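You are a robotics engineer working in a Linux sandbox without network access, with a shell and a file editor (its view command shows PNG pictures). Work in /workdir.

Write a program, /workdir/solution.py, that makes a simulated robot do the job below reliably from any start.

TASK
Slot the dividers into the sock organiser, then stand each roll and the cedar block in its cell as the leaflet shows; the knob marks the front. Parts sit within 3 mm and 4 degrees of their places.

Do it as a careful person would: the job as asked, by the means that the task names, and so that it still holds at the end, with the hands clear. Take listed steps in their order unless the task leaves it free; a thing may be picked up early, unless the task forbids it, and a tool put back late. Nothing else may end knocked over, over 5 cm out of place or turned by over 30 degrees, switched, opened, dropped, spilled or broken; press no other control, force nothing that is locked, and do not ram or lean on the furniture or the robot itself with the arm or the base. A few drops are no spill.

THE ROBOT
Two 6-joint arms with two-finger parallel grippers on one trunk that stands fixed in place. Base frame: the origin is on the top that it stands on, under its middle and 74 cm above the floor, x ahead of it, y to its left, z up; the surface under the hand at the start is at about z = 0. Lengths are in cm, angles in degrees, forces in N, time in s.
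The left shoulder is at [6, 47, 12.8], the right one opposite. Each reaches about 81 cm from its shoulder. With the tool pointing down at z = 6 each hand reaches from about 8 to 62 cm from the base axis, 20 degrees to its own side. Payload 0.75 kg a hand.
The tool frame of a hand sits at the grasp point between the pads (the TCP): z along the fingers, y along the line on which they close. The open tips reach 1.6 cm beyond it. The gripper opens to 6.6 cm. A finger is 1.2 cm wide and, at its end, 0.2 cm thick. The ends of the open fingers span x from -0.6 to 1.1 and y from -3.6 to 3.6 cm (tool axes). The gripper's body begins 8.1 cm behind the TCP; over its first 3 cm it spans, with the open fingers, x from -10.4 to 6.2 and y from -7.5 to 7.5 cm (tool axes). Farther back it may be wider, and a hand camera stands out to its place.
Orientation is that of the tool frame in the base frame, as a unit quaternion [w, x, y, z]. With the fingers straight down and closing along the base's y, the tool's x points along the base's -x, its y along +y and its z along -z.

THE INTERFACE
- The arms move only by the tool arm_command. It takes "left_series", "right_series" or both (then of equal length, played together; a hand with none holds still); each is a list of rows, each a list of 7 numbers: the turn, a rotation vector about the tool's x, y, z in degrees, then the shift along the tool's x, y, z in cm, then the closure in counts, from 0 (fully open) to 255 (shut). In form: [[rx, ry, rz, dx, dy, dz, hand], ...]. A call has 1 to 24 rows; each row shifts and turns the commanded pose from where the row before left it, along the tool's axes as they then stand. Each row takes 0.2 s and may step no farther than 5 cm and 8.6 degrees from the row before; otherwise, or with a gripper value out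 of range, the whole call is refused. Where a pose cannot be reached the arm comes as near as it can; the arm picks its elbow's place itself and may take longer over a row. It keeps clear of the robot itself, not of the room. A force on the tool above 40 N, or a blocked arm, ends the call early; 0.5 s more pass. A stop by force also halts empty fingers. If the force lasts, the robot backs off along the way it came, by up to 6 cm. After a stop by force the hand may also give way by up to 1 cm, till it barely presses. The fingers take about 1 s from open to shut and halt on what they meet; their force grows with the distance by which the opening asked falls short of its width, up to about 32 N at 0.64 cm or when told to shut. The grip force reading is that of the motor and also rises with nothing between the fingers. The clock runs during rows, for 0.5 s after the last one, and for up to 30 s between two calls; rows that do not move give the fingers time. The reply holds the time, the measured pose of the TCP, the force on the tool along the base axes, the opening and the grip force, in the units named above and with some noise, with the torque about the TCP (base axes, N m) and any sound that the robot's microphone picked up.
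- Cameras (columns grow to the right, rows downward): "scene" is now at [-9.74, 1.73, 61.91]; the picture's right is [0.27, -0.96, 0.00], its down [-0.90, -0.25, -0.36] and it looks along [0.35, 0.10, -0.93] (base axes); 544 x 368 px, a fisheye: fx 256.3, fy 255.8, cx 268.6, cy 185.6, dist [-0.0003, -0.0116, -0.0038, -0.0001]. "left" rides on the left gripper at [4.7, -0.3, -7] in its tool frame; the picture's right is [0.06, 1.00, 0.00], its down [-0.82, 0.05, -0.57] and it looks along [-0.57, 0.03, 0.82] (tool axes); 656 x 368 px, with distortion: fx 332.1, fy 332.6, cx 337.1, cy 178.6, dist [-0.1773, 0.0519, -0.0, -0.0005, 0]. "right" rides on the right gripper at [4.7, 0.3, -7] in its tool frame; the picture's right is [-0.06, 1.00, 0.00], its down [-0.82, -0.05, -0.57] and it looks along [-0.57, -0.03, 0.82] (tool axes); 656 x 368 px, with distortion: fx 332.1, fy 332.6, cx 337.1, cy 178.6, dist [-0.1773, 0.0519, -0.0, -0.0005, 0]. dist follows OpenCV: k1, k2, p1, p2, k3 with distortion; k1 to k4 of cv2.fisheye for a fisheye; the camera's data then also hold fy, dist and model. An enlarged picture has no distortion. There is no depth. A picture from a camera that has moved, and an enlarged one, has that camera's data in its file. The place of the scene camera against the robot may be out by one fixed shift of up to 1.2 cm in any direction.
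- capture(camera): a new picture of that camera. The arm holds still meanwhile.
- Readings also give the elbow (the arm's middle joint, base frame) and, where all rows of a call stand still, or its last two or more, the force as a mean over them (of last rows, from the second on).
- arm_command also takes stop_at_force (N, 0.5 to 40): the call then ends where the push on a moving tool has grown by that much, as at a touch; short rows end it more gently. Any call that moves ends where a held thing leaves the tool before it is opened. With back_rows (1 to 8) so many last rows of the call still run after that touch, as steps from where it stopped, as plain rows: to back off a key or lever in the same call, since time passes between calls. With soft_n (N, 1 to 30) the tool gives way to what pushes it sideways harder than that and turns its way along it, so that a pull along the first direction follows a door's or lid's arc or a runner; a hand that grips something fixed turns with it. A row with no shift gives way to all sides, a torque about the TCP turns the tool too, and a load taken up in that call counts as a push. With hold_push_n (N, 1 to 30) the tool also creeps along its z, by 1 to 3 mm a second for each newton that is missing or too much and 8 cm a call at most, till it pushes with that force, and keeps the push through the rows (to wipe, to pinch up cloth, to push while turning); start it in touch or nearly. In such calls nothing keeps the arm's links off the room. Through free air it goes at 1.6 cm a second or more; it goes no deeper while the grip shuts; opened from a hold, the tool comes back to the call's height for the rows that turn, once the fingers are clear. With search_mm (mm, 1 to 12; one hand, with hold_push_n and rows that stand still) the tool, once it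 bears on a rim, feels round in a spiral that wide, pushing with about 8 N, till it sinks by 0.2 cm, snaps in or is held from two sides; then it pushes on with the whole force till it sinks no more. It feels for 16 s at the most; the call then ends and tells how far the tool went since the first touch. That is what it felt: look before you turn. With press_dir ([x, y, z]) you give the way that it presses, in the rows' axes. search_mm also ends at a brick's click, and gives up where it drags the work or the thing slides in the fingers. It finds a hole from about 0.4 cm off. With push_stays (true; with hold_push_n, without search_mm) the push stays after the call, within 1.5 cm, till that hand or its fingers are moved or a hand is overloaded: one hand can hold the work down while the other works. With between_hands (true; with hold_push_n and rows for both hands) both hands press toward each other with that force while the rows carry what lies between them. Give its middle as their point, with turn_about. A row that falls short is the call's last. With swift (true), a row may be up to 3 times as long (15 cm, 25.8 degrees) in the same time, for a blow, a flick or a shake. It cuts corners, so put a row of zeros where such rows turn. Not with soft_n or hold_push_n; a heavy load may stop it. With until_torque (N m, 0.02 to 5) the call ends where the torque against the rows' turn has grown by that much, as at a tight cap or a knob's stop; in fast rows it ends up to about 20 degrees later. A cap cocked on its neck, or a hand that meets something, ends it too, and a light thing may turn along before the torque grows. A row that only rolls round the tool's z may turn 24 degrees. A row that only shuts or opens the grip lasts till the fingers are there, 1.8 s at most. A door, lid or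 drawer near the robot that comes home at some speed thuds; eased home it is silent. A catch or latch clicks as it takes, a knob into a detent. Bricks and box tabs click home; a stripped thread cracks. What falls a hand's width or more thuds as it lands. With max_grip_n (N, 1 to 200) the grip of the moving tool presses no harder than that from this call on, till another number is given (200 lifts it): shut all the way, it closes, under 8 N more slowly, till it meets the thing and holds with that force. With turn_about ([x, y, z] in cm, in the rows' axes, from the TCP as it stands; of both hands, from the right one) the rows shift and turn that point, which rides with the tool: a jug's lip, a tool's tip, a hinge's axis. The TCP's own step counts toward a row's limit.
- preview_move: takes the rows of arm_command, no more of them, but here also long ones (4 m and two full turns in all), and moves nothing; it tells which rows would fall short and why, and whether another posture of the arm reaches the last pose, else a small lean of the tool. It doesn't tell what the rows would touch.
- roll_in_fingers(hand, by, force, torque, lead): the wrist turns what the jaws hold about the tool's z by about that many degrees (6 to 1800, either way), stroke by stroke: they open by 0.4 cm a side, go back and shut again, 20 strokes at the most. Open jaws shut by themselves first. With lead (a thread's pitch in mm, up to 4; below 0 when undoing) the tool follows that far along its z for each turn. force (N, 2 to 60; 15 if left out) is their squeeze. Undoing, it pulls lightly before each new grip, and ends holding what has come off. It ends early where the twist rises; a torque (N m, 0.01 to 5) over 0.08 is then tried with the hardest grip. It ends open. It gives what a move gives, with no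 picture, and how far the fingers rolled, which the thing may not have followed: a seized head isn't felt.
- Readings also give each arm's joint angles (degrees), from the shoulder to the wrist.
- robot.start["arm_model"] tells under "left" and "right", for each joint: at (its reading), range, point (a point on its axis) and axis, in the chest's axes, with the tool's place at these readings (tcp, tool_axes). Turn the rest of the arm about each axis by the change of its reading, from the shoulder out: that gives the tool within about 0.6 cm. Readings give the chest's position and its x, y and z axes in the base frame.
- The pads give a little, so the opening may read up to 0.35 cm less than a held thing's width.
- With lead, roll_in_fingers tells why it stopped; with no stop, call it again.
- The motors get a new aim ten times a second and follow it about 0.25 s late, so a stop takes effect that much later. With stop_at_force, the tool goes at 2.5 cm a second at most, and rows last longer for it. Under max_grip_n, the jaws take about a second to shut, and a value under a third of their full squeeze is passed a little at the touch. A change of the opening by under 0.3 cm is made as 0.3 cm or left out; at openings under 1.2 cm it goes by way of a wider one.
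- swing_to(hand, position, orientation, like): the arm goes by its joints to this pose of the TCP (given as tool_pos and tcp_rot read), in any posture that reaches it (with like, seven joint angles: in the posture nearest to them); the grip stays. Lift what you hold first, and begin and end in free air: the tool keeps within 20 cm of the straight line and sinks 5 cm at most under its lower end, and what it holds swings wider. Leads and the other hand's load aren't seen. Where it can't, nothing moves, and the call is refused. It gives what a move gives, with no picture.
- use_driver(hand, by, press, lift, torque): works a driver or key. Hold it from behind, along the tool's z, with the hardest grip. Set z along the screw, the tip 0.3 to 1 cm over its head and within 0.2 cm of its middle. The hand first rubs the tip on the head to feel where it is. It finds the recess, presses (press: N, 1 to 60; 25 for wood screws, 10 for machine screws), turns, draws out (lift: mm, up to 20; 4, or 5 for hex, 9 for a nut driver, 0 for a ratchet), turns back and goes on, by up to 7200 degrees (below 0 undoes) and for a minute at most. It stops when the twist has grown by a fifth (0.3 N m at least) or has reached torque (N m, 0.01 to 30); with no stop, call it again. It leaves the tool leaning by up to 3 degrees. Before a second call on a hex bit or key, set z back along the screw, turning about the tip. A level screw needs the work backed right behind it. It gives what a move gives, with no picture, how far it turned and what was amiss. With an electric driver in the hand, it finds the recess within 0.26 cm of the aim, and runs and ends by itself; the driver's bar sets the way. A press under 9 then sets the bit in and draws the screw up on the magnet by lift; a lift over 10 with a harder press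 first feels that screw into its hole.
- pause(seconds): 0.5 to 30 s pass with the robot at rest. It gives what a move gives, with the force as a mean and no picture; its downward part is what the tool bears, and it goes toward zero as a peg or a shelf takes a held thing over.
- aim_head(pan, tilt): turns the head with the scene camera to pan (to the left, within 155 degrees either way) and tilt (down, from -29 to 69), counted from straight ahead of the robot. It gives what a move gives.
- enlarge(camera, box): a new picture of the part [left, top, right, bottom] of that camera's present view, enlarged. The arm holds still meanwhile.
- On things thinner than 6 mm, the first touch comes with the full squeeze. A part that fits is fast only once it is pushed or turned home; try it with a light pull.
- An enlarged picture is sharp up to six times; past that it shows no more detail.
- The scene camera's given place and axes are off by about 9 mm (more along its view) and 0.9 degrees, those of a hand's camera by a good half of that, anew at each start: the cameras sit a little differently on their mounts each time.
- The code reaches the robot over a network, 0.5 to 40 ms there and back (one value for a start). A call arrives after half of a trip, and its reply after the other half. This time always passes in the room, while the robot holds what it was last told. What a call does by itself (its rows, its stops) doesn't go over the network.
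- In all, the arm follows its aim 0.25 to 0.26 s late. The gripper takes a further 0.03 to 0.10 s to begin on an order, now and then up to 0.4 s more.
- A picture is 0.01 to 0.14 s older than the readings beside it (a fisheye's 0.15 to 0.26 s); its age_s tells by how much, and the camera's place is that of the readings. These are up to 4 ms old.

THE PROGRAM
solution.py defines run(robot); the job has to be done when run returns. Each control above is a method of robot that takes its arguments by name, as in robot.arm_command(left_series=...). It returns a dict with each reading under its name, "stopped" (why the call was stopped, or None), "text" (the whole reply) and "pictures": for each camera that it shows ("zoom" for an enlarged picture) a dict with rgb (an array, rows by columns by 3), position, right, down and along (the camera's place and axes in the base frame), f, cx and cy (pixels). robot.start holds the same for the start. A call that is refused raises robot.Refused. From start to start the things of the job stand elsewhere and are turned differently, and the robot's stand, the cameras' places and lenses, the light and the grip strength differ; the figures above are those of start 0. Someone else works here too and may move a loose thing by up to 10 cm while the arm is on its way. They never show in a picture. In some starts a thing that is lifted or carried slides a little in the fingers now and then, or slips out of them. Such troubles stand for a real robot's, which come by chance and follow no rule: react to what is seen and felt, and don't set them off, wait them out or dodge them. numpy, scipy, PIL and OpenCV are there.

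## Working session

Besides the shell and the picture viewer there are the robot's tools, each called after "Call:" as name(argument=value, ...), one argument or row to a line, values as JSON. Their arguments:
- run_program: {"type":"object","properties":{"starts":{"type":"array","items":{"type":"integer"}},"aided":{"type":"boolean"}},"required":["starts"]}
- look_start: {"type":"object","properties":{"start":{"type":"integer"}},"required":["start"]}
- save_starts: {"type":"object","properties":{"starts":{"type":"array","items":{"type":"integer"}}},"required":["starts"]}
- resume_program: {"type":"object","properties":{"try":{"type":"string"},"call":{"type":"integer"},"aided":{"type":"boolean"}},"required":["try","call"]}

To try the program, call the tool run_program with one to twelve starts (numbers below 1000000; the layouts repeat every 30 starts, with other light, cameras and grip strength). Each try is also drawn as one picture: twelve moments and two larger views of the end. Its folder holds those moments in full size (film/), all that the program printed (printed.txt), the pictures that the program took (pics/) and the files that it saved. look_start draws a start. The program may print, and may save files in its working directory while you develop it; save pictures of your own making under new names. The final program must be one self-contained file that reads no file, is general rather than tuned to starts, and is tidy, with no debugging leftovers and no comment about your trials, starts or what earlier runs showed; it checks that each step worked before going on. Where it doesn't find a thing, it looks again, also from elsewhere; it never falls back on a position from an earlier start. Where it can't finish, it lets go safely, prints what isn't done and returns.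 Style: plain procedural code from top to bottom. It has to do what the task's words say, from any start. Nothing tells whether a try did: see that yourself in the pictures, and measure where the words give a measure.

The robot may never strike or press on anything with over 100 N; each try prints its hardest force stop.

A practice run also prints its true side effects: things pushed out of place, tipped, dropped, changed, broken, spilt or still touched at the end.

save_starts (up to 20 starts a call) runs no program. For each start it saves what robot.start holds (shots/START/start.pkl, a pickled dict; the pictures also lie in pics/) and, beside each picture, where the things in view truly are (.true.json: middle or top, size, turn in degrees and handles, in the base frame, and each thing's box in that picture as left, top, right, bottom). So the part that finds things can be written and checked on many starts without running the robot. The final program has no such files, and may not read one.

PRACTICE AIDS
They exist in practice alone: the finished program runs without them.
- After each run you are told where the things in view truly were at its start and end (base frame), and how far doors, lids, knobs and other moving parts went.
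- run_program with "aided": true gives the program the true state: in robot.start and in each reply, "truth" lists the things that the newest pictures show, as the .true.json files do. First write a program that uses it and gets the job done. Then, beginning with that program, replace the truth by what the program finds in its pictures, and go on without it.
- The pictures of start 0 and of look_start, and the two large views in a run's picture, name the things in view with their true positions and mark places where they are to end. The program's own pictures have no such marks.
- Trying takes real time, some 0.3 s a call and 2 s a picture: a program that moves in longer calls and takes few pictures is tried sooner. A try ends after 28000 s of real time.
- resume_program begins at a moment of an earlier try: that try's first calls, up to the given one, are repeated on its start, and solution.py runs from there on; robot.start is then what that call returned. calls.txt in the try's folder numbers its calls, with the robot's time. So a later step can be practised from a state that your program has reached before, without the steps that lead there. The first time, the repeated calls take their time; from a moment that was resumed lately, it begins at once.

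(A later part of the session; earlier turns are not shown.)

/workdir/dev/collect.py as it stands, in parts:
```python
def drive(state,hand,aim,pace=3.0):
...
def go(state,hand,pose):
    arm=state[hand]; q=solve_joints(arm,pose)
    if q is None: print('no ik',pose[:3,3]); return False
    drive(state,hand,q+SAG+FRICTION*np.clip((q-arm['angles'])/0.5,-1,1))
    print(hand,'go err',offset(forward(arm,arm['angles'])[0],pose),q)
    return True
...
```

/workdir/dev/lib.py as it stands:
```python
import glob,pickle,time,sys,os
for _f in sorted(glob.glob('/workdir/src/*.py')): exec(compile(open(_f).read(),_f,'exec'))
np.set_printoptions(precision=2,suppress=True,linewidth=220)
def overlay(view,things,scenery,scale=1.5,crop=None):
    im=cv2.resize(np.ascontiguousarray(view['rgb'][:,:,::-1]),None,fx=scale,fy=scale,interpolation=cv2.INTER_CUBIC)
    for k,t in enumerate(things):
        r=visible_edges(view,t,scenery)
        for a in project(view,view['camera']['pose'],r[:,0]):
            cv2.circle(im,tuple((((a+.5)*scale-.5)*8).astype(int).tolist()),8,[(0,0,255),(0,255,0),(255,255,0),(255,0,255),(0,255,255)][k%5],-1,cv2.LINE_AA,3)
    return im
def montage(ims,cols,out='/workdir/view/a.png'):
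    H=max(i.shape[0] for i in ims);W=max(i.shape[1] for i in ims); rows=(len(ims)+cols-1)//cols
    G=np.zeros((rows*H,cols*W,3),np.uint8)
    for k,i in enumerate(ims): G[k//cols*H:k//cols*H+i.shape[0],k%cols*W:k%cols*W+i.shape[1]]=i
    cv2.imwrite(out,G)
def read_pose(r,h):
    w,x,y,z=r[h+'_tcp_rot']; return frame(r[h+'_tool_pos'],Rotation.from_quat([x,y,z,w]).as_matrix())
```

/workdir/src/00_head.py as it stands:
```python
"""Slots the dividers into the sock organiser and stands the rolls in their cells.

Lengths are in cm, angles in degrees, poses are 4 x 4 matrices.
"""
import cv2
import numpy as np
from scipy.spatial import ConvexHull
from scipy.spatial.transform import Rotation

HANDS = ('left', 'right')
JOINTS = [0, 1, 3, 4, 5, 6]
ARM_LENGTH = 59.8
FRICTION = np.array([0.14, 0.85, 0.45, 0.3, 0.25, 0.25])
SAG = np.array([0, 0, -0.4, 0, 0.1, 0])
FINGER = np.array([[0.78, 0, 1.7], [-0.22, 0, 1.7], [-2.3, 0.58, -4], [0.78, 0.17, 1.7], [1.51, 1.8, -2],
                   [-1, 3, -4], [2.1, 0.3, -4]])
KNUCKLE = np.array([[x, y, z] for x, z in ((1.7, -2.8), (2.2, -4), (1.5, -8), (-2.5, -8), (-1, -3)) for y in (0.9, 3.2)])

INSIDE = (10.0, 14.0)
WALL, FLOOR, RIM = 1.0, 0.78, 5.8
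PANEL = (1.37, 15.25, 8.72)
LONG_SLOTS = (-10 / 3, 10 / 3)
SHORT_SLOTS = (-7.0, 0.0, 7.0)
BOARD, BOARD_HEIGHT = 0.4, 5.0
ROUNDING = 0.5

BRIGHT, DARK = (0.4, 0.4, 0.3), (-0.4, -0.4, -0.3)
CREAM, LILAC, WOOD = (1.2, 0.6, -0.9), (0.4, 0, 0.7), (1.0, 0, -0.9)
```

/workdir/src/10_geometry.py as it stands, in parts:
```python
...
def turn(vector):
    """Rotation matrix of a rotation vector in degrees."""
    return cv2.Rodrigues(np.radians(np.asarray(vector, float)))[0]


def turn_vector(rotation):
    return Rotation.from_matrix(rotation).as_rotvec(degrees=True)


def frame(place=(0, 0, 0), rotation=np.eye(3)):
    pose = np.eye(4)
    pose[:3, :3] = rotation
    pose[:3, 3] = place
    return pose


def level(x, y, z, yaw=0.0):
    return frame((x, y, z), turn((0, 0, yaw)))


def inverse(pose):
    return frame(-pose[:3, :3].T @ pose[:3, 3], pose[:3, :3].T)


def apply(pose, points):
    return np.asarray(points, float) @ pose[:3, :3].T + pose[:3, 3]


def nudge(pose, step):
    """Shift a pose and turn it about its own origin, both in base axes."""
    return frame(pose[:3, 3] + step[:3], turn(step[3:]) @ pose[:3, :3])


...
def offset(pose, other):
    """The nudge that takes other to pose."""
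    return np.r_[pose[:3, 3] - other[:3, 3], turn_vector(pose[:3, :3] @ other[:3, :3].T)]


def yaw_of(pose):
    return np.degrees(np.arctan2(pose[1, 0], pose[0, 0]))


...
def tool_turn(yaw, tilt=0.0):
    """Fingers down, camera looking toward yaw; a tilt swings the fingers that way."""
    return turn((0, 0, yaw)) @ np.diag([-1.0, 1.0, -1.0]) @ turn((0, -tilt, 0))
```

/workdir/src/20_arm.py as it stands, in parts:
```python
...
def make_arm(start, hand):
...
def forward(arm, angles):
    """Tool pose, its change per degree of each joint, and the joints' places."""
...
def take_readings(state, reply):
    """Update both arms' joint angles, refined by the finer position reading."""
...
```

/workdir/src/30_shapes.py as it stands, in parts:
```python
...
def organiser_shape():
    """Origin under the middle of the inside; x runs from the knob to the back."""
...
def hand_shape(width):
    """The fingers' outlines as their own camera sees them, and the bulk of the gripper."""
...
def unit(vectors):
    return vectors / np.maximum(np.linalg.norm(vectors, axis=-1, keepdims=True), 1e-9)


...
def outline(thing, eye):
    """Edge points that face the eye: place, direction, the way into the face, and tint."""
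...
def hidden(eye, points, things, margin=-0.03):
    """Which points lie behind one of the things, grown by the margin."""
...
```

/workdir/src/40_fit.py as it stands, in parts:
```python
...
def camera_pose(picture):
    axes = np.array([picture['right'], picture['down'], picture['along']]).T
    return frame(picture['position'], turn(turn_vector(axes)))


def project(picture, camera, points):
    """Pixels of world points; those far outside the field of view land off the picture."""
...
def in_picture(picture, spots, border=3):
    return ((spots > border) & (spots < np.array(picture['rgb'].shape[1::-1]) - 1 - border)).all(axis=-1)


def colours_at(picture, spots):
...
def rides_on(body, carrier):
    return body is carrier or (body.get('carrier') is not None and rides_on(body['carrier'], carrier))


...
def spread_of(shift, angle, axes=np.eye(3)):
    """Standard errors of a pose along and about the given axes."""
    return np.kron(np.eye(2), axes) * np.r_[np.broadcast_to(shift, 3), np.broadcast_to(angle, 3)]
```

```bash
cd /workdir && cat > dev/err1.py <<'E'
exec(open('dev/lib.py').read())
D=pickle.load(open('dev/org1.pkl','rb'))
def basis(arm,q,T,use):
    pose,rates,pts=forward(arm,q); R=T[:3,:3]; B=[]
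    if 'j' in use: B.append(rates*1.0)
    if 'jr' in use: B.append(rates*np.array([0,0,0,1,1,1])[:,None]*2)
    if 'tr' in use: B.append(np.vstack([np.zeros((3,3)),R])*2)
    if 'tt' in use: B.append(np.vstack([R,np.zeros((3,3))])*.15)
    if 'wr' in use: B.append(np.vstack([np.zeros((3,3)),np.eye(3)])*2)
    if 'wt' in use: B.append(np.vstack([np.eye(3),np.zeros((3,3))])*.3)
    if 'g' in use:
        lever=[np.linalg.norm((pts[4]-pts[j])[:2])/40 for j in(1,2)]+[np.cross(rates[3:,4],R[:,2])[2]]
        B.append(rates[:,[1,2,4]]*lever)
    return np.hstack(B)
S=spread_of(.8,2.5)
for use in (['wt','wr'],['j'],['jr','wt'],['j','tr','tt'],['j','tr','tt','wt'],['j','tr','tt','wt','wr'],['j','jr','tt','wt'],['j','jr','tr','tt','wt','wr','g']):
    res=[];X=[]
    for k in(0,3,11):
        for h in HANDS:
            d=[x for x in D if x[0]==k and x[1]==h and x[6]>.65]
            d=[x for i,x in enumerate(d) if i==0 or np.abs(x[2]-d[i-1][2]).max()>4]
            B=[basis(x[7],x[2],x[3],use) for x in d]; y=[offset(x[4],x[3]) for x in d]
            W=[np.linalg.inv(S@x[5]@S*.3+np.diag([.03]*3+[.1]*3)**2) for x in d]
            for o in range(len(d)):
                I=[i for i in range(len(d)) if i!=o]
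                x=np.linalg.solve(sum(B[i].T@W[i]@B[i] for i in I)+np.eye(B[0].shape[1]),sum(B[i].T@W[i]@y[i] for i in I))
                res.append(y[o]-B[o]@x)
            X.append(x)
    print(use,np.sqrt(np.mean(np.square(res),0)),len(res))
    if use in(['j','tr','tt','wt'],['j','jr','tt','wt']): print(np.array(X))
for k in(0,3,11):
    for h in HANDS: print(k,h,np.mean([offset(x[4],x[3]) for x in D if x[0]==k and x[1]==h],0),np.min([x[6] for x in D if x[0]==k and x[1]==h]).round(2))
E
python dev/err1.py
```

```text
['wt', 'wr'] [0.09 0.12 0.16 0.58 0.47 0.36] 84
['j'] [0.08 0.1  0.06 0.22 0.21 0.13] 84
['jr', 'wt'] [0.08 0.12 0.16 0.17 0.23 0.13] 84
['j', 'tr', 'tt'] [0.08 0.08 0.06 0.13 0.18 0.09] 84
['j', 'tr', 'tt', 'wt'] [0.06 0.07 0.05 0.12 0.16 0.1 ] 84
[[ 0.54 -0.05 -0.26 -1.11  0.26 -0.39 -0.06 -0.06  0.79  0.21 -0.23 -0.38  0.45 -0.03 -0.67]
 [ 1.03  0.56 -0.55 -3.42 -0.26 -0.67  0.1   0.17 -1.33  0.2   0.33 -1.1  -1.07  0.53 -0.34]
 [-1.32 -0.09 -0.08  4.41  1.47 -0.69  0.08  0.04  1.38  0.32 -0.15 -0.01  1.41  1.71 -0.  ]
 [ 0.42 -0.16  0.1  -0.78  0.18  0.04  0.1  -0.02  0.07  0.21  0.42  0.13  0.84 -0.25 -0.17]
 [-0.28 -0.17  0.3   0.58  0.23  0.25  0.06  0.09 -0.49  0.46 -0.46 -0.15  0.66 -0.01 -0.08]
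 [ 0.04 -0.31  0.29  1.45 -1.73  1.    0.01 -0.25  2.    0.03  0.5  -0.49 -0.27 -1.59 -0.13]]
['j', 'tr', 'tt', 'wt', 'wr'] [0.06 0.07 0.05 0.12 0.16 0.09] 84
['j', 'jr', 'tt', 'wt'] [0.06 0.08 0.05 0.15 0.21 0.11] 84
[[ 0.62 -0.05 -0.24 -1.35  0.28 -0.42 -0.11 -0.06 -0.06  0.1   0.05 -0.84  0.07 -0.05 -0.34  0.36 -0.04 -0.62]
 [ 0.82  0.44 -0.23 -2.69 -0.43 -0.76 -0.13 -0.04 -0.04 -0.41  0.18 -1.51  0.73  0.17 -0.8  -0.75  0.72  0.01]
 [-1.37  0.15 -0.22  4.62  1.96 -0.58  0.3  -0.01 -0.01 -0.1  -0.26 -1.17  0.43 -0.22 -0.58  1.74  1.45  0.2 ]
 [ 0.41 -0.07  0.03 -0.71  0.53 -0.09 -0.33 -0.   -0.   -0.05 -0.21 -0.19  0.2   0.4  -0.25  1.04 -0.04 -0.17]
 [-0.26 -0.23  0.21  0.59  0.3   0.3   0.12  0.07  0.07  0.01 -0.03  0.6   0.7  -0.65 -0.29  0.87 -0.03 -0.46]
 [ 0.11 -0.25  0.27  1.03 -1.11  0.92 -0.24 -0.06 -0.06  0.23 -0.44  1.84 -0.45  0.22 -0.7  -0.39 -0.96 -0.05]]
['j', 'jr', 'tr', 'tt', 'wt', 'wr', 'g'] [0.06 0.08 0.05 0.12 0.15 0.1 ] 84
0 left [ 0.   -0.01  0.04  0.41 -1.12 -2.36] 0.75
0 right [-0.03  0.23 -0.16 -2.02 -3.48  3.99] 0.73
3 left [-0.14  0.74  0.05 -1.11  3.73 -1.7 ] 0.73
3 right [ 0.07 -0.08 -0.   -0.55 -0.78  0.16] 0.68
11 left [ 0.05  0.21 -0.04  0.04  0.96  1.44] 0.74
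11 right [-0.33  0.21  0.18  3.21  0.56 -4.78] 0.7
```

```bash
cd /workdir && cat > dev/logwrap.py <<'E'
import pickle
np.set_printoptions(precision=2,suppress=True,linewidth=200)
class Log:
    def __init__(s,robot): s.robot=robot; s.log=[('start',{},robot.start)]; s.start=robot.start; s.Refused=robot.Refused
    def __getattr__(s,n):
        def f(**k):
            r=getattr(s.robot,n)(**k); s.log.append((n,k,{**r,'pictures':{c:dict(p) for c,p in r.get('pictures',{}).items()}})); return r
        return f
    def save(s): pickle.dump(s.log,open('log.pkl','wb'))
E
sed -n '1,/^def settle/p' dev/collect.py | head -n -1 > dev/exp1.py && cat >> dev/exp1.py <<'E'
def run(robot):
    state={'robot':robot}
    for h in HANDS: state[h]=make_arm(robot.start,h)
    take_readings(state,robot.start)
    go(state,'right',frame([33,-35,24],tool_turn(0)))
    out=[]
    arm=state['left']
    def step(d,tag):
        drive(state,'left',arm['aim']+d); out.append((tag,arm['aim'].copy(),arm['angles'].copy(),state['reply']['left_tool_pos'],state['reply']['left_ft_force']))
    go(state,'left',frame([34,3,22],tool_turn(-90)))
    for j,s,n in((0,.04,16),(1,.15,20),(2,.12,18),(3,.08,14),(4,.08,14),(5,.08,14)):
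        go(state,'left',frame([32,6,24],tool_turn(-85,4)))
        go(state,'left',frame([34,3,20],tool_turn(-90)))
        step(np.zeros(6),'wait')
        for sg in(1,-1):
            for i in range(n): step(np.eye(6)[j]*s*sg,j)
    pickle.dump(out,open('steps.pkl','wb'))
E
cat src/00_head.py src/10_geometry.py src/20_arm.py dev/logwrap.py dev/exp1.py | sed "s/    print(hand,'go err'.*//" > solution.py
```

```text
(no output)
```

Call:
run_program(
  starts=[0,11],
  aided=true,
)

```text
start 0: the program ran to its end; ended at 164 s after 212 calls; force stops 0; side effects: none; picture: runs/010_start0/film.png
truly, at the start (base frame, cm): sock organiser middle [31.5, 2.0, 4.4], turned -90.0 degrees; long divider middle [37.8, 33.8, 2.9], turned -90.0 degrees; long divider middle [33.8, 33.8, 2.9], turned -90.0 degrees; short divider middle [29.8, 33.8, 2.9], turned -90.0 degrees; short divider middle [25.8, 33.9, 2.9], turned -90.0 degrees; short divider middle [21.8, 33.9, 2.9], turned -90.0 degrees; sock roll middle [30.5, -37.2, 4.0], turned -90.0 degrees; sock roll middle [38.7, -20.8, 4.0], turned -90.0 degrees; sock roll middle [22.3, -29.0, 4.0], turned -90.0 degrees; sock roll middle [38.7, -37.2, 4.0], turned -90.0 degrees; sock roll middle [38.7, -29.0, 4.0], turned -90.0 degrees; sock roll middle [22.3, -37.2, 4.0], turned -90.0 degrees; rolled tie middle [30.5, -20.8, 4.2], turned -90.0 degrees; rolled tie middle [22.3, -20.8, 4.2], turned -90.0 degrees; cedar block middle [30.5, -29.0, 3.9], turned -90.0 degrees; sock tray middle [30.5, -29.0, 0.6], turned -90.0 degrees
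truly, at the end (base frame, cm): sock organiser middle [31.5, 2.0, 4.4], turned -90.0 degrees; long divider middle [37.8, 33.8, 2.9], turned -90.0 degrees; long divider middle [33.8, 33.8, 2.9], turned -90.0 degrees; short divider middle [29.8, 33.8, 2.9], turned -90.0 degrees; short divider middle [25.8, 33.9, 2.9], turned -90.0 degrees; short divider middle [21.8, 33.9, 2.9], turned -90.0 degrees; sock roll middle [30.5, -37.2, 4.0], turned -90.0 degrees; sock roll middle [38.7, -20.8, 4.0], turned -90.0 degrees; sock roll middle [22.3, -29.0, 4.0], turned -90.0 degrees; sock roll middle [38.7, -37.2, 4.0], turned -90.0 degrees; sock roll middle [38.7, -29.0, 4.0], turned -90.0 degrees; sock roll middle [22.3, -37.2, 4.0], turned -90.0 degrees; rolled tie middle [30.5, -20.8, 4.2], turned -90.0 degrees; rolled tie middle [22.3, -20.8, 4.2], turned -90.0 degrees; cedar block middle [30.5, -29.0, 3.9], turned -90.0 degrees; sock tray middle [30.5, -29.0, 0.6], turned -90.0 degrees

start 11: the program ran to its end; ended at 166 s after 212 calls; force stops 0; side effects: none; picture: runs/010_start11/film.png
truly, at the start (base frame, cm): sock organiser middle [36.5, -3.0, 4.4], turned -90.0 degrees; long divider middle [43.2, 29.5, 2.9], turned -87.0 degrees; long divider middle [39.2, 29.3, 2.9], turned -87.0 degrees; short divider middle [35.2, 29.1, 2.9], turned -87.0 degrees; short divider middle [31.2, 28.9, 2.9], turned -87.0 degrees; short divider middle [27.2, 28.8, 2.9], turned -87.0 degrees; sock roll middle [35.5, -42.2, 4.0], turned -90.0 degrees; sock roll middle [43.7, -25.8, 4.0], turned -90.0 degrees; sock roll middle [27.3, -34.0, 4.0], turned -90.0 degrees; sock roll middle [43.7, -42.2, 4.0], turned -90.0 degrees; sock roll middle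 [43.7, -34.0, 4.0], turned -90.0 degrees; sock roll middle [27.3, -42.2, 4.0], turned -90.0 degrees; rolled tie middle [35.5, -25.8, 4.2], turned -90.0 degrees; rolled tie middle [27.3, -25.8, 4.2], turned -90.0 degrees; cedar block middle [35.5, -34.0, 3.9], turned -90.0 degrees; sock tray middle [35.5, -34.0, 0.6], turned -90.0 degrees
truly, at the end (base frame, cm): sock organiser middle [36.5, -3.0, 4.4], turned -90.0 degrees; long divider middle [43.2, 29.5, 2.9], turned -87.0 degrees; long divider middle [39.2, 29.3, 2.9], turned -87.0 degrees; short divider middle [35.2, 29.1, 2.9], turned -87.0 degrees; short divider middle [31.2, 28.9, 2.9], turned -87.0 degrees; short divider middle [27.2, 28.8, 2.9], turned -87.0 degrees; sock roll middle [35.5, -42.2, 4.0], turned -90.0 degrees; sock roll middle [43.7, -25.8, 4.0], turned -90.0 degrees; sock roll middle [27.3, -34.0, 4.0], turned -90.0 degrees; sock roll middle [43.7, -42.2, 4.0], turned -90.0 degrees; sock roll middle [43.7, -34.0, 4.0], turned -90.0 degrees; sock roll middle [27.3, -42.2, 4.0], turned -90.0 degrees; rolled tie middle [35.5, -25.8, 4.2], turned -90.0 degrees; rolled tie middle [27.3, -25.8, 4.2], turned -90.0 degrees; cedar block middle [35.5, -34.0, 3.9], turned -90.0 degrees; sock tray middle [35.5, -34.0, 0.6], turned -90.0 degrees
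```

```bash
cd /workdir && cat > dev/plot.py <<'E'
import cv2,numpy as np
def plot(series,title='',W=400,H=260):
    im=np.full((H,W,3),255,np.uint8)
    xs=np.concatenate([s[0] for s in series]);ys=np.concatenate([s[1] for s in series])
    x0,x1,y0,y1=xs.min(),xs.max()+1e-9,ys.min(),ys.max()+1e-9
    for k,(x,y) in enumerate(series):
        p=np.c_[20+(np.array(x)-x0)/(x1-x0)*(W-30),H-20-(np.array(y)-y0)/(y1-y0)*(H-40)].astype(np.int32)
        c=[(200,0,0),(0,0,200),(0,150,0),(0,0,0),(150,0,150),(0,150,150)][k%6]
        cv2.polylines(im,[p],False,c,1,cv2.LINE_AA)
        for a in p: cv2.circle(im,tuple(a.tolist()),2,c,-1)
    cv2.putText(im,f'{title} x {x0:.2f}..{x1:.2f} y {y0:.2f}..{y1:.2f}',(4,14),0,.42,(0,0,0),1)
    return im
E
cat > dev/an4.py <<'E'
exec(open('dev/lib.py').read()); exec(open('dev/plot.py').read())
ims=[]
D=[pickle.load(open(f'runs/010_start{k}/steps.pkl','rb')) for k in(0,11)]
for j in range(6):
    S=[]
    for d in D:
        i=[i for i,x in enumerate(d) if x[0]==j]; d=d[i[0]-1:i[-1]+1]
        S.append((np.array([x[1][j]-d[0][2][j] for x in d]),np.array([x[2][j]-d[0][2][j] for x in d])))
    ims.append(plot(S,f'j{j}'))
montage(ims,3)
E
python dev/an4.py
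```

```text
(no output)
```

View /workdir/view/a.png

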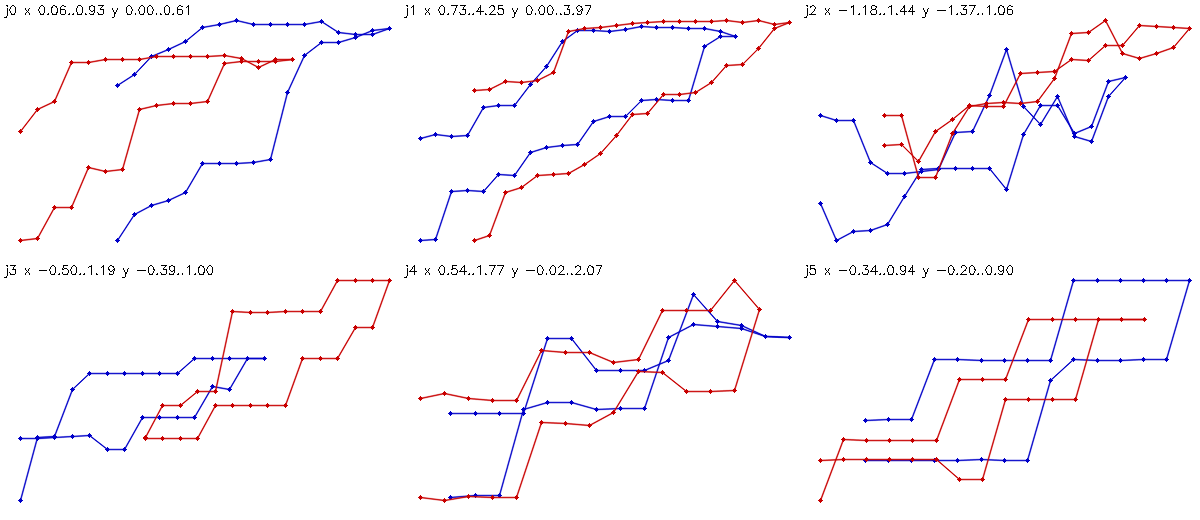

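```bash
cd /workdir && cat > src/20_arm.py <<'E'
# ---------------------------------------------------------------- the arms

def make_arm(start, hand):
    """An arm's kinematics, and a model of how its true pose differs from its readings.

    The error holds joint offsets, a tool offset, a shift of the base and a remainder that changes with posture.
    """
    model, chest = start['arm_model'][hand], np.array(start['chest position'])
    w, x, y, z = start[hand + '_tcp_rot']
    tool = frame(start[hand + '_tool_pos'], Rotation.from_quat([x, y, z, w]).as_matrix())
    mount = inverse(tool) @ camera_pose(start['pictures'][hand])
    arm = {'name': hand, 'at': np.array(model['at'])[JOINTS], 'range': np.array(model['range'])[JOINTS],
           'points': np.array(model['point'])[JOINTS] + chest, 'axes': unit(np.array(model['axis'])[JOINTS]),
           'tool': frame(model['tcp'] + chest, turn(turn_vector(np.array(model['tool_axes']).T))),
           'error': np.zeros(len(ARM_ERRORS)), 'doubt': np.diag(ARM_ERRORS ** 2),
           'closure': 0, 'held': None, 'given mount': mount, 'mount': mount}
    arm['camera'] = {'carrier': arm}
    return arm


def forward(arm, angles):
    """Tool pose, its change per degree of each joint, and the joints' places."""
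    rotation, shift = np.eye(3), np.zeros(3)
    axes, points = np.zeros((6, 3)), np.zeros((6, 3))
    for j in range(6):
        axes[j] = rotation @ arm['axes'][j]
        points[j] = rotation @ arm['points'][j] + shift
        rotation = rotation @ turn(arm['axes'][j] * (angles[j] - arm['at'][j]))
        shift = points[j] - rotation @ arm['points'][j]
    pose = frame(shift, rotation) @ arm['tool']
    return pose, np.vstack([np.radians(np.cross(axes, pose[:3, 3] - points).T), axes.T]), points


def true_pose(arm, angles):
    """Where the tool truly is at these readings, and how that changes with the error model."""
    joints, tool, base, rest = np.split(arm['error'], (6, 12, 15))
    pose, rates, _ = forward(arm, angles + joints)
    pose = nudge(pose @ nudge(np.eye(4), tool), rest + np.r_[base, 0, 0, 0])
    return pose, np.hstack([rates, np.kron(np.eye(2), pose[:3, :3]), np.eye(6, 3), np.eye(6)])


def solve_joints(arm, pose):
    """Joint readings that truly give a tool pose, elbow up, or None if it is out of reach."""
    joints, tool, base, rest = np.split(arm['error'], (6, 12, 15))
    pose = nudge(pose, -rest - np.r_[base, 0, 0, 0]) @ inverse(nudge(np.eye(4), tool))
    wrist = apply(pose, apply(inverse(arm['tool']), arm['points'][4])) - arm['points'][1]
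    if np.linalg.norm(wrist) > ARM_LENGTH:
        return None
    angles = np.array([np.degrees(np.arctan2(wrist[1], wrist[0])) * arm['axes'][0, 2], 10, 80, 0, 80, 0.0])
    angles[5] = yaw_of(inverse(forward(arm, angles)[0]) @ pose) * np.sign(arm['axes'][5] @ arm['tool'][:3, 2])
    for _ in range(30):
        now, rates, _ = forward(arm, angles)
        miss = offset(pose, now)
        if np.abs(miss).max() < 1e-3:
            angles -= joints
            return angles if ((angles > arm['range'][:, 0] + 3) & (angles < arm['range'][:, 1] - 3)).all() else None
        step = np.linalg.solve(rates.T @ rates + 1e-5 * np.eye(6), rates.T @ miss)
        angles += step * min(1, 25 / np.abs(step).max())
        angles[2] = max(angles[2], arm['range'][2, 0] + 14)
    return None


def set_angles(arm, angles):
    """Move the arm's model, with its camera and what it holds, to these readings."""
    kept = np.r_[np.ones(15), np.full(6, 0.97 * np.exp(-np.linalg.norm(angles - arm.get('angles', angles)) / 20))]
    arm['error'] = arm['error'] * kept
    arm['doubt'] = arm['doubt'] * np.outer(kept, kept) + np.diag((1 - kept ** 2) * ARM_ERRORS ** 2)
    arm['angles'], arm['pose'] = angles, true_pose(arm, angles)[0]
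    arm['camera']['pose'] = arm['pose'] @ arm['mount']
    if arm['held']:
        arm['held']['pose'] = arm['pose'] @ arm['held']['grip']


def take_readings(state, reply):
    """Update both arms from a reply; the position reading refines the coarser joint angles."""
    for hand in HANDS:
        arm = state[hand]
        angles = np.array(reply[hand + '_joint angles'], float)[JOINTS]
        pose, rates, _ = forward(arm, angles)
        miss = np.array(reply[hand + '_tool_pos']) - pose[:3, 3]
        set_angles(arm, angles + rates[:3].T @ np.linalg.solve(rates[:3] @ rates[:3].T + 0.003 * np.eye(3), miss))
        arm['width'], arm['force'] = reply[hand + '_gripper_width'], np.array(reply[hand + '_ft_force'])
        arm['shape'] = hand_shape(arm['width'])
        arm.setdefault('aim', arm['angles'])


def drive(state, arm, aims, pace=3.0, **options):
    """Send the arm's aim through joint postures, the TCP on straight lines; tells why it stopped, if it did."""
    rows, last = [], forward(arm, arm['aim'])[0]
    for aim in aims:
        begin, end = last[:3, 3], forward(arm, aim)[0][:3, 3]
        count = int(max(np.linalg.norm(end - begin) / pace, np.linalg.norm(aim - arm['aim']) / min(5, 2.5 * pace))) + 1
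        for share in np.arange(1, count + 1) / count:
            rotation = forward(arm, arm['aim'] + share * (aim - arm['aim']))[0][:3, :3]
            pose = frame(begin + share * (end - begin), rotation)
            step, last = inverse(last) @ pose, pose
            rows.append([*turn_vector(step[:3, :3]).tolist(), *step[:3, 3].tolist(), arm['closure']])
        arm['aim'] = aim
    for first in range(0, len(rows), 24):
        reply = state['robot'].arm_command(**{arm['name'] + '_series': rows[first:first + 24]}, **options)
        take_readings(state, reply)
        if reply['stopped']:
            arm['aim'] = arm['angles']
            return reply['stopped']
    return None


def set_opening(state, arm, width, **options):
    arm['closure'] = int(np.clip(round(255 * (1 - width / OPENING)), 0, 255))
    return drive(state, arm, [arm['aim']], **options)


def move(state, arm, poses, pace=3.0, **options):
    """Go through tool poses, leading each joint by its friction."""
    aims, before = [], arm['angles']
    for pose in poses:
        angles = solve_joints(arm, pose)
        if angles is None:
            return 'out of reach'
        aims.append(angles + SAG + FRICTION * np.clip(2 * (angles - before), -1, 1))
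        before = angles
    return drive(state, arm, aims, pace, **options)


def settle(state, arm, pose, tolerance=(0.05, 0.05, 0.15, 0.3, 0.3, 0.25), tries=5):
    """Come exactly to a pose: every joint runs in from the same side, and each run corrects the last one's miss."""
    angles = solve_joints(arm, pose)
    if angles is None:
        return 'out of reach'
    lead = arm['aim'] - arm['angles'] if arm.get('settled') is arm['aim'] else SAG + RUN_IN * FRICTION
    for _ in range(tries):
        aim = angles + lead
        stopped = drive(state, arm, [aim - RUN_IN * (2 * FRICTION + 0.35), aim, aim], 1.5)
        if stopped:
            return stopped
        arm['settled'], lead = aim, aim - arm['angles']
        if (np.abs(offset(pose, arm['pose'])) < tolerance).all():
            break
    return None


E
python - <<'E'
s=open('/workdir/src/00_head.py').read()
s=s.replace("FINGER =","""RUN_IN = np.array([1, 1, 1, 1, -1, 1])
ARM_ERRORS = np.array([0.9, 0.5, 0.5, 2.5, 1.5, 2.5, *[0.12] * 3, *[0.4] * 3, *[0.6] * 3, *[0.06] * 3, *[0.15] * 3])
OPENING = 6.6
FINGER =""",1)
open('/workdir/src/00_head.py','w').write(s)
E
cat > src/50_look.py <<'E'
# ---------------------------------------------------------------- looking

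def scenery_of(state):
    return [state['left'], state['right'], *(thing for thing in state['things'] if 'pose' in thing)]


def take_picture(state, name, points=None):
    """A camera's picture, or an enlarged one of the part that shows some points, with its camera attached."""
    robot = state['robot']
    camera = state['eye'] if name == 'scene' else state[name]['camera']
    if points is None:
        view = dict(robot.capture(camera=name)['pictures'][name])
    else:
        lens = robot.start['pictures'][name]
        spots, size = project(lens, camera['pose'], points), np.array(lens['rgb'].shape[1::-1])
        middle = np.clip((spots.min(axis=0) + spots.max(axis=0)) / 2, 20, size - 20)
        half = np.maximum(np.ptp(spots, axis=0) / 2 + 4, size[0] / 12)
        box = np.clip([middle - half, middle + half], 0, size).ravel().round()
        view = dict(robot.enlarge(camera=name, box=box.astype(int).tolist())['pictures']['zoom'])
    if name == 'scene':
        camera['pose'] = camera['correction'] @ camera_pose(view)
    else:
        arm = state[name]
        pose, rates, _ = forward(arm, arm['angles'])
        miss = offset(camera_pose(view) @ inverse(arm['given mount']), pose)
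        set_angles(arm, arm['angles'] + np.linalg.solve(rates, miss))
    view['camera'] = camera
    return view


def corners_of(things):
    return np.vstack([apply(thing['pose'], thing['shape']['corners']) for thing in things])


def standing_spread(shift, angle):
    """The freedom of a thing that stays on its support."""
    return spread_of(shift, angle)[:, [0, 1, 5]]


def observe(state, views, things, free, guesses=80):
    """Fit things to views and learn from it where the hands truly are; gives each free body's remaining doubt."""
    arms = [arm for arm in (state[hand] for hand in HANDS)
            if any(rides_on(body, arm) for body in things + [view['camera'] for view in views])]
    before = [true_pose(arm, arm['angles']) for arm in arms]
    roots = [np.linalg.cholesky(rates @ arm['doubt'] @ rates.T) for arm, (_, rates) in zip(arms, before)]
    free = list(zip(arms, roots)) + free
    left = fit(views, things, scenery_of(state), free, guesses)
    doubts = []
    for _, spread in free:
        size = spread.shape[1]
        doubts.append(spread @ left[:size, :size] @ spread.T)
        left = left[size:, size:]
    trusted = sum(thing['support'] * thing['seen'] for thing in things) > 0.45 * sum(thing['seen'] for thing in things)
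    for arm, (pose, rates), root, doubt in zip(arms, before, roots, doubts):
        if trusted:
            gain = arm['doubt'] @ rates.T @ np.linalg.inv(root @ root.T)
            arm['error'] = arm['error'] + gain @ offset(arm['pose'], pose)
            arm['doubt'] = arm['doubt'] - gain @ (root @ root.T - doubt) @ gain.T
            if arm['held']:
                arm['held']['grip'] = inverse(arm['pose']) @ arm['held']['pose']
        set_angles(arm, arm['angles'])
    return doubts[len(arms):]


def slopes_of(view, blur):
    """The picture's colour gradients, relative to its local brightness."""
    if ('slopes', blur) not in view:
        smooth = cv2.GaussianBlur(view['rgb'].astype(np.float32), (0, 0), blur)
        slopes = np.stack(np.gradient(smooth, axis=(1, 0)), axis=2)
        view['slopes', blur] = slopes * (2.5 * blur / (smooth.mean(axis=2) + 30))[..., None, None]
    return view['slopes', blur]


def search(view, thing, poses, reach, step, scenery=()):
    """Slide a shape over the table round each pose; gives the best poses with the share of outline that they match."""
    camera = view['camera']['pose']
    shifts = np.array([[x, y, 0] for x in np.arange(-reach[0], reach[0] + 0.01, step)
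                       for y in np.arange(-reach[1], reach[1] + 0.01, step)])
    scale = view['f'] / np.linalg.norm(poses[0][:3, 3] - camera[:3, 3])
    slopes = slopes_of(view, max(0.8, round(0.3 * step * scale * 2) / 2))
    found = []
    for pose in poses:
        trial = {**thing, 'pose': pose}
        rows = outline(trial, camera[:3, 3])
        if 'edges' in thing['shape']:
            rows = rows[~hidden(camera[:3, 3], rows[:, 0] + 0.08 * rows[:, 2], [trial])]
        points, along, inward, tints = rows[::1 + len(rows) // 100].transpose(1, 0, 2)
        middle = project(view, camera, points)
        normals = unit(project(view, camera, points + 0.01 * along) - middle)[:, ::-1] * (1, -1)
        normals *= np.sign(((project(view, camera, points + 0.01 * inward) - middle) * normals).sum(axis=1))[:, None]
        spots = project(view, camera, points + shifts[:, None])
        inside = in_picture(view, spots)
        columns, lines = (spots * inside[..., None]).round().astype(int).transpose(2, 0, 1)
        contrast = np.einsum('snij,ni,nj->sn', slopes[lines, columns], normals, tints)
        scores = (np.tanh(np.maximum(contrast, 0) / 0.1) * inside).mean(axis=1)
        for _ in range(6):
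            best = np.argmax(scores)
            found.append((scores[best], frame(shifts[best]) @ pose))
            scores[np.linalg.norm(shifts - shifts[best], axis=1) < 2] = 0
    return sorted(found, key=lambda candidate: -candidate[0])


E
cat > dev/srch1.py <<'E'
exec(open('dev/lib.py').read())
import json
for k in range(30):
    r=pickle.load(open(f'shots/{k}/start.pkl','rb')); T=json.load(open(f'shots/{k}/pics/000_scene.true.json'))['things']
    v=dict(r['pictures']['scene']); cam={'pose':camera_pose(v)}; v['camera']=cam
    t=[t for t in T if t['name']=='sock organiser'][0]; tp=level(*t['centre'][:2],0,t['yaw']+90)@level(1.2,0,0)
    org={'kind':'organiser','shape':organiser_shape()}; t0=time.time()
    f=search(v,org,[level(35,0,0,a) for a in range(-20,21,4)],(15,22),1.0)
    far=[s for s,p in f if np.linalg.norm(p[:3,3]-f[0][1][:3,3])>4]
    print(k,tp[:2,3],round(f[0][0],2),round(far[0],2),offset(f[0][1],tp)[[0,1,5]],r['head pan, tilt'],r['left_tool_pos'],r['right_tool_pos'],round(time.time()-t0,1))
a=make_arm(r,'left'); q=solve_joints(a,frame([34,3,12],tool_turn(-90))); print(q,np.linalg.solve(forward(a,q)[1],[0,0,-1,0,0,0]))
a=make_arm(r,'right'); q=solve_joints(a,frame([34,-13,12],tool_turn(0))); print(q,np.linalg.solve(forward(a,q)[1],[0,0,-1,0,0,0]),a['range'])
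E
python dev/srch1.py
```

```text
0 [32.7  2. ] 0.76 0.49 [-0.7  1.   0. ] [15.5, 68.8] [28.8, 1.61, 22.88] [34.48, -23.47, 23.08] 0.2
1 [32.4  -1.82] 0.67 0.45 [ 1.6  -0.18  1.  ] [11.6, 68.8] [28.82, 0.5, 22.82] [28.29, -30.88, 33.63] 0.2
2 [37.7 -8. ] 0.68 0.52 [1.3 0.  0. ] [10.2, 64.2] [39.54, 46.95, 20.32] [28.47, -36.14, 31.83] 0.2
3 [37.7  2. ] 0.72 0.51 [0.3 0.  0. ] [-10.3, 60.0] [28.57, 3.82, 26.98] [32.64, -26.04, 25.89] 0.2
4 [37.7  2. ] 0.68 0.47 [1.3 0.  0. ] [-9.8, 55.6] [34.65, 6.36, 22.88] [29.25, -19.72, 27.56] 0.2
5 [37.7  2. ] 0.64 0.48 [1.3 1.  0. ] [-14.1, 41.3] [28.76, 1.6, 22.87] [34.07, -24.14, 23.1] 0.2
6 [32.7  2. ] 0.76 0.48 [-0.7  1.   0. ] [22.3, 65.2] [34.74, 6.0, 22.85] [30.33, -28.83, 31.38] 0.3
7 [37.7  2. ] 0.54 0.43 [-0.7  1.   4. ] [3.7, 43.0] [34.41, 7.62, 22.88] [35.89, -25.97, 26.01] 0.2
8 [37.7  2. ] 0.6 0.44 [ 0.3 -1.   0. ] [0.6, 68.8] [34.72, 6.2, 22.85] [27.7, -21.98, 31.97] 0.2
9 [37.9  2.6] 0.73 0.48 [1.1 1.4 0. ] [-8.1, 60.6] [34.69, 6.12, 22.82] [37.5, -26.6, 23.09] 0.2
10 [32.7  2. ] 0.73 0.5 [0.3 0.  0. ] [-9.6, 52.1] [34.97, 4.55, 22.81] [34.29, -29.38, 28.36] 0.3
11 [37.7 -3. ] 0.68 0.46 [-0.7  0.   0. ] [-15.5, 55.5] [35.09, 3.67, 22.83] [30.53, -28.55, 27.07] 0.2
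12 [37.7  2. ] 0.69 0.43 [0.3 1.  0. ] [20.4, 65.3] [34.73, 5.84, 22.89] [28.52, -20.82, 31.01] 0.2
13 [37.7  2. ] 0.68 0.44 [-0.7  1.   0. ] [-8.3, 68.8] [34.35, 8.01, 22.93] [34.09, -29.21, 23.11] 0.2
14 [32.7 -3. ] 0.74 0.48 [1.3 1.  0. ] [-18.6, 68.8] [39.51, 47.11, 20.35] [34.3, -38.42, 32.13] 0.3
15 [37.7  2. ] 0.69 0.45 [-1.7  1.   0. ] [1.7, 40.5] [28.79, 1.56, 22.87] [38.39, -25.87, 23.08] 0.2
16 [37.7  2. ] 0.61 0.46 [2.3 1.  0. ] [-16.7, 64.5] [28.79, 1.46, 22.81] [31.32, -27.55, 26.69] 0.2
17 [37.7  2. ] 0.77 0.48 [ 0.3 -1.   0. ] [21.3, 68.8] [34.88, 5.11, 22.86] [43.16, -40.0, 23.02] 0.2
18 [37.8  2.6] 0.6 0.42 [2.2 0.4 0. ] [-8.8, 41.4] [34.48, 7.2, 22.88] [35.61, -21.67, 23.04] 0.3
19 [32.7 -3. ] 0.66 0.45 [0.3 1.  0. ] [-5.8, 66.8] [39.65, 46.92, 28.01] [37.23, -40.51, 28.6] 0.3
20 [32.7  2. ] 0.68 0.44 [-1.7  1.   0. ] [4.4, 68.8] [34.96, 4.31, 22.87] [33.04, -25.63, 27.65] 0.2
21 [37.7  2. ] 0.6 0.45 [-1.7  1.   0. ] [-3.0, 56.1] [28.75, 2.42, 22.88] [31.3, -27.74, 32.43] 0.3
22 [37.7  2. ] 0.62 0.44 [-1.7  0.   0. ] [19.9, 67.4] [28.72, 2.04, 22.85] [36.25, -33.26, 26.37] 0.3
23 [32.8  1.8] 0.74 0.47 [ 1.2 -0.8  0. ] [4.1, 57.7] [28.63, 2.69, 22.83] [31.53, -27.53, 33.55] 0.2
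24 [37.7  2. ] 0.72 0.48 [-1.7  0.   0. ] [19.6, 47.2] [34.19, 8.56, 22.85] [33.62, -29.42, 23.09] 0.2
25 [37.7  2. ] 0.79 0.47 [ 0.3 -1.   0. ] [7.2, 44.1] [34.92, 5.07, 22.86] [35.45, -21.98, 23.07] 0.3
26 [32.7  2. ] 0.68 0.47 [0.3 0.  0. ] [1.1, 68.8] [28.54, 3.75, 27.16] [30.21, -28.97, 33.52] 0.3
27 [37.7  2. ] 0.69 0.48 [0.3 1.  0. ] [-0.4, 42.9] [34.88, 5.4, 22.92] [34.32, -23.71, 23.07] 0.2
28 [32.7  2. ] 0.55 0.38 [1.3 2.  0. ] [-13.6, 68.8] [34.75, 5.89, 22.83] [32.41, -30.7, 25.62] 0.3
29 [37.8  0.8] 0.64 0.47 [-0.8 -0.8  0. ] [3.9, 38.2] [28.76, 1.2, 22.86] [33.45, -25.06, 25.86] 0.3
[ 57.54  35.31  58.28  -0.03  86.45 -32.5 ] [-0.    0.16  1.63  0.   -1.79  0.  ]
[50.54 18.15 86.3   0.04 75.59 50.48] [-0.    0.48  1.24  0.   -1.72 -0.  ] [[-175.  175.]
 [-104.   70.]
 [   2.  178.]
 [-175.  175.]
 [-105.  126.]
 [-175.  175.]]
```

```bash
cd /workdir && cat > dev/col1.py <<'E'
exec(open('dev/lib.py').read())
import json
names={(1,1):'white',(1,0):'green',(1,-1):'black',(0,1):'red',(0,0):'cedar',(0,-1):'white',(-1,1):'purple',(-1,0):'black',(-1,-1):'yellow'}
C={}
for k in range(30):
    r=pickle.load(open(f'shots/{k}/start.pkl','rb')); T=json.load(open(f'shots/{k}/pics/000_scene.true.json'))['things']
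    v=dict(r['pictures']['scene']); cam={'pose':camera_pose(v)}; v['camera']=cam
    t=[t for t in T if t['name']=='sock organiser'][0]; tp=level(*t['centre'][:2],0,t['yaw']+90)@level(1.2,0,0)
    org={'kind':'organiser','shape':organiser_shape(),'pose':tp}
    fit([v],[org],[org],[(cam,spread_of(.6,.6))])
    def col(P): return np.median(colours_at(v,project(v,cam['pose'],P)[None])[0],0)
    ref=col(apply(tp,[[x,y,.78] for x in(-2,0,2,4) for y in(-8,-4,0,4,8)]))
    C.setdefault('ref',[]).append(ref)
    def add(n,c): C.setdefault(n,[]).append(c/ref)
    add('rim',col(apply(tp,[[10.5,y,5.8] for y in range(-12,13,2)]))); add('panel',col(apply(tp,[[-10.7,y,8.7] for y in range(-12,13,2)])))
    tr=[t for t in T if t['name']=='sock tray']
    for t in T:
        c=np.array(t['centre'])
        if 'divider' in t['name']: add('wood',col(apply(level(*c,t['yaw']),[[x,0,1.5] for x in np.linspace(-8,8,11)])))
        elif tr and t['name'] in('sock roll','rolled tie','cedar block'):
            g=tuple(np.round((c-tr[0]['centre'])[:2]/8.2).astype(int).tolist())
            add(names[g],col([c+[1.3*np.cos(a),1.3*np.sin(a),3.6] for a in range(7)]))
for n,c in C.items():
    c=np.log(np.array(c)); f=np.c_[c.mean(1),c[:,0]-c[:,1],c[:,2]-c[:,1]]
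    print(n,len(c),np.median(np.exp(c),0),'light,r-g,b-g',np.percentile(f,[3,50,97],axis=0).T.round(2).tolist())
E
python dev/col1.py
```

```text
ref 30 [92.11 95.4  97.82] light,r-g,b-g [[4.3, 4.56, 4.8], [-0.11, -0.04, -0.0], [-0.01, 0.06, 0.1]]
rim 30 [1.3  1.25 1.12] light,r-g,b-g [[-0.2, 0.2, 0.37], [0.02, 0.04, 0.05], [-0.12, -0.1, -0.07]]
panel 30 [1.69 1.66 1.73] light,r-g,b-g [[0.48, 0.53, 0.67], [0.02, 0.02, 0.04], [0.02, 0.04, 0.05]]
wood 151 [0.7  0.5  0.27] light,r-g,b-g [[-1.13, -0.79, -0.43], [0.23, 0.33, 0.39], [-0.73, -0.6, -0.4]]
white 52 [1.21 1.19 1.08] light,r-g,b-g [[0.01, 0.14, 0.27], [0.01, 0.02, 0.04], [-0.1, -0.09, -0.06]]
black 52 [0.38 0.38 0.37] light,r-g,b-g [[-1.18, -0.98, -0.77], [-0.04, -0.01, 0.03], [-0.05, -0.02, 0.02]]
green 26 [0.53 0.75 0.5 ] light,r-g,b-g [[-0.73, -0.54, -0.43], [-0.39, -0.34, -0.3], [-0.43, -0.38, -0.33]]
yellow 26 [1.13 0.92 0.41] light,r-g,b-g [[-0.34, -0.29, -0.15], [0.19, 0.21, 0.22], [-0.93, -0.81, -0.7]]
red 26 [0.93 0.43 0.41] light,r-g,b-g [[-0.68, -0.6, -0.48], [0.71, 0.78, 0.88], [-0.07, -0.03, -0.0]]
purple 26 [0.61 0.46 0.74] light,r-g,b-g [[-0.58, -0.53, -0.41], [0.27, 0.29, 0.34], [0.47, 0.5, 0.56]]
cedar 26 [0.75 0.49 0.37] light,r-g,b-g [[-0.71, -0.67, -0.54], [0.4, 0.42, 0.45], [-0.34, -0.3, -0.27]]
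```

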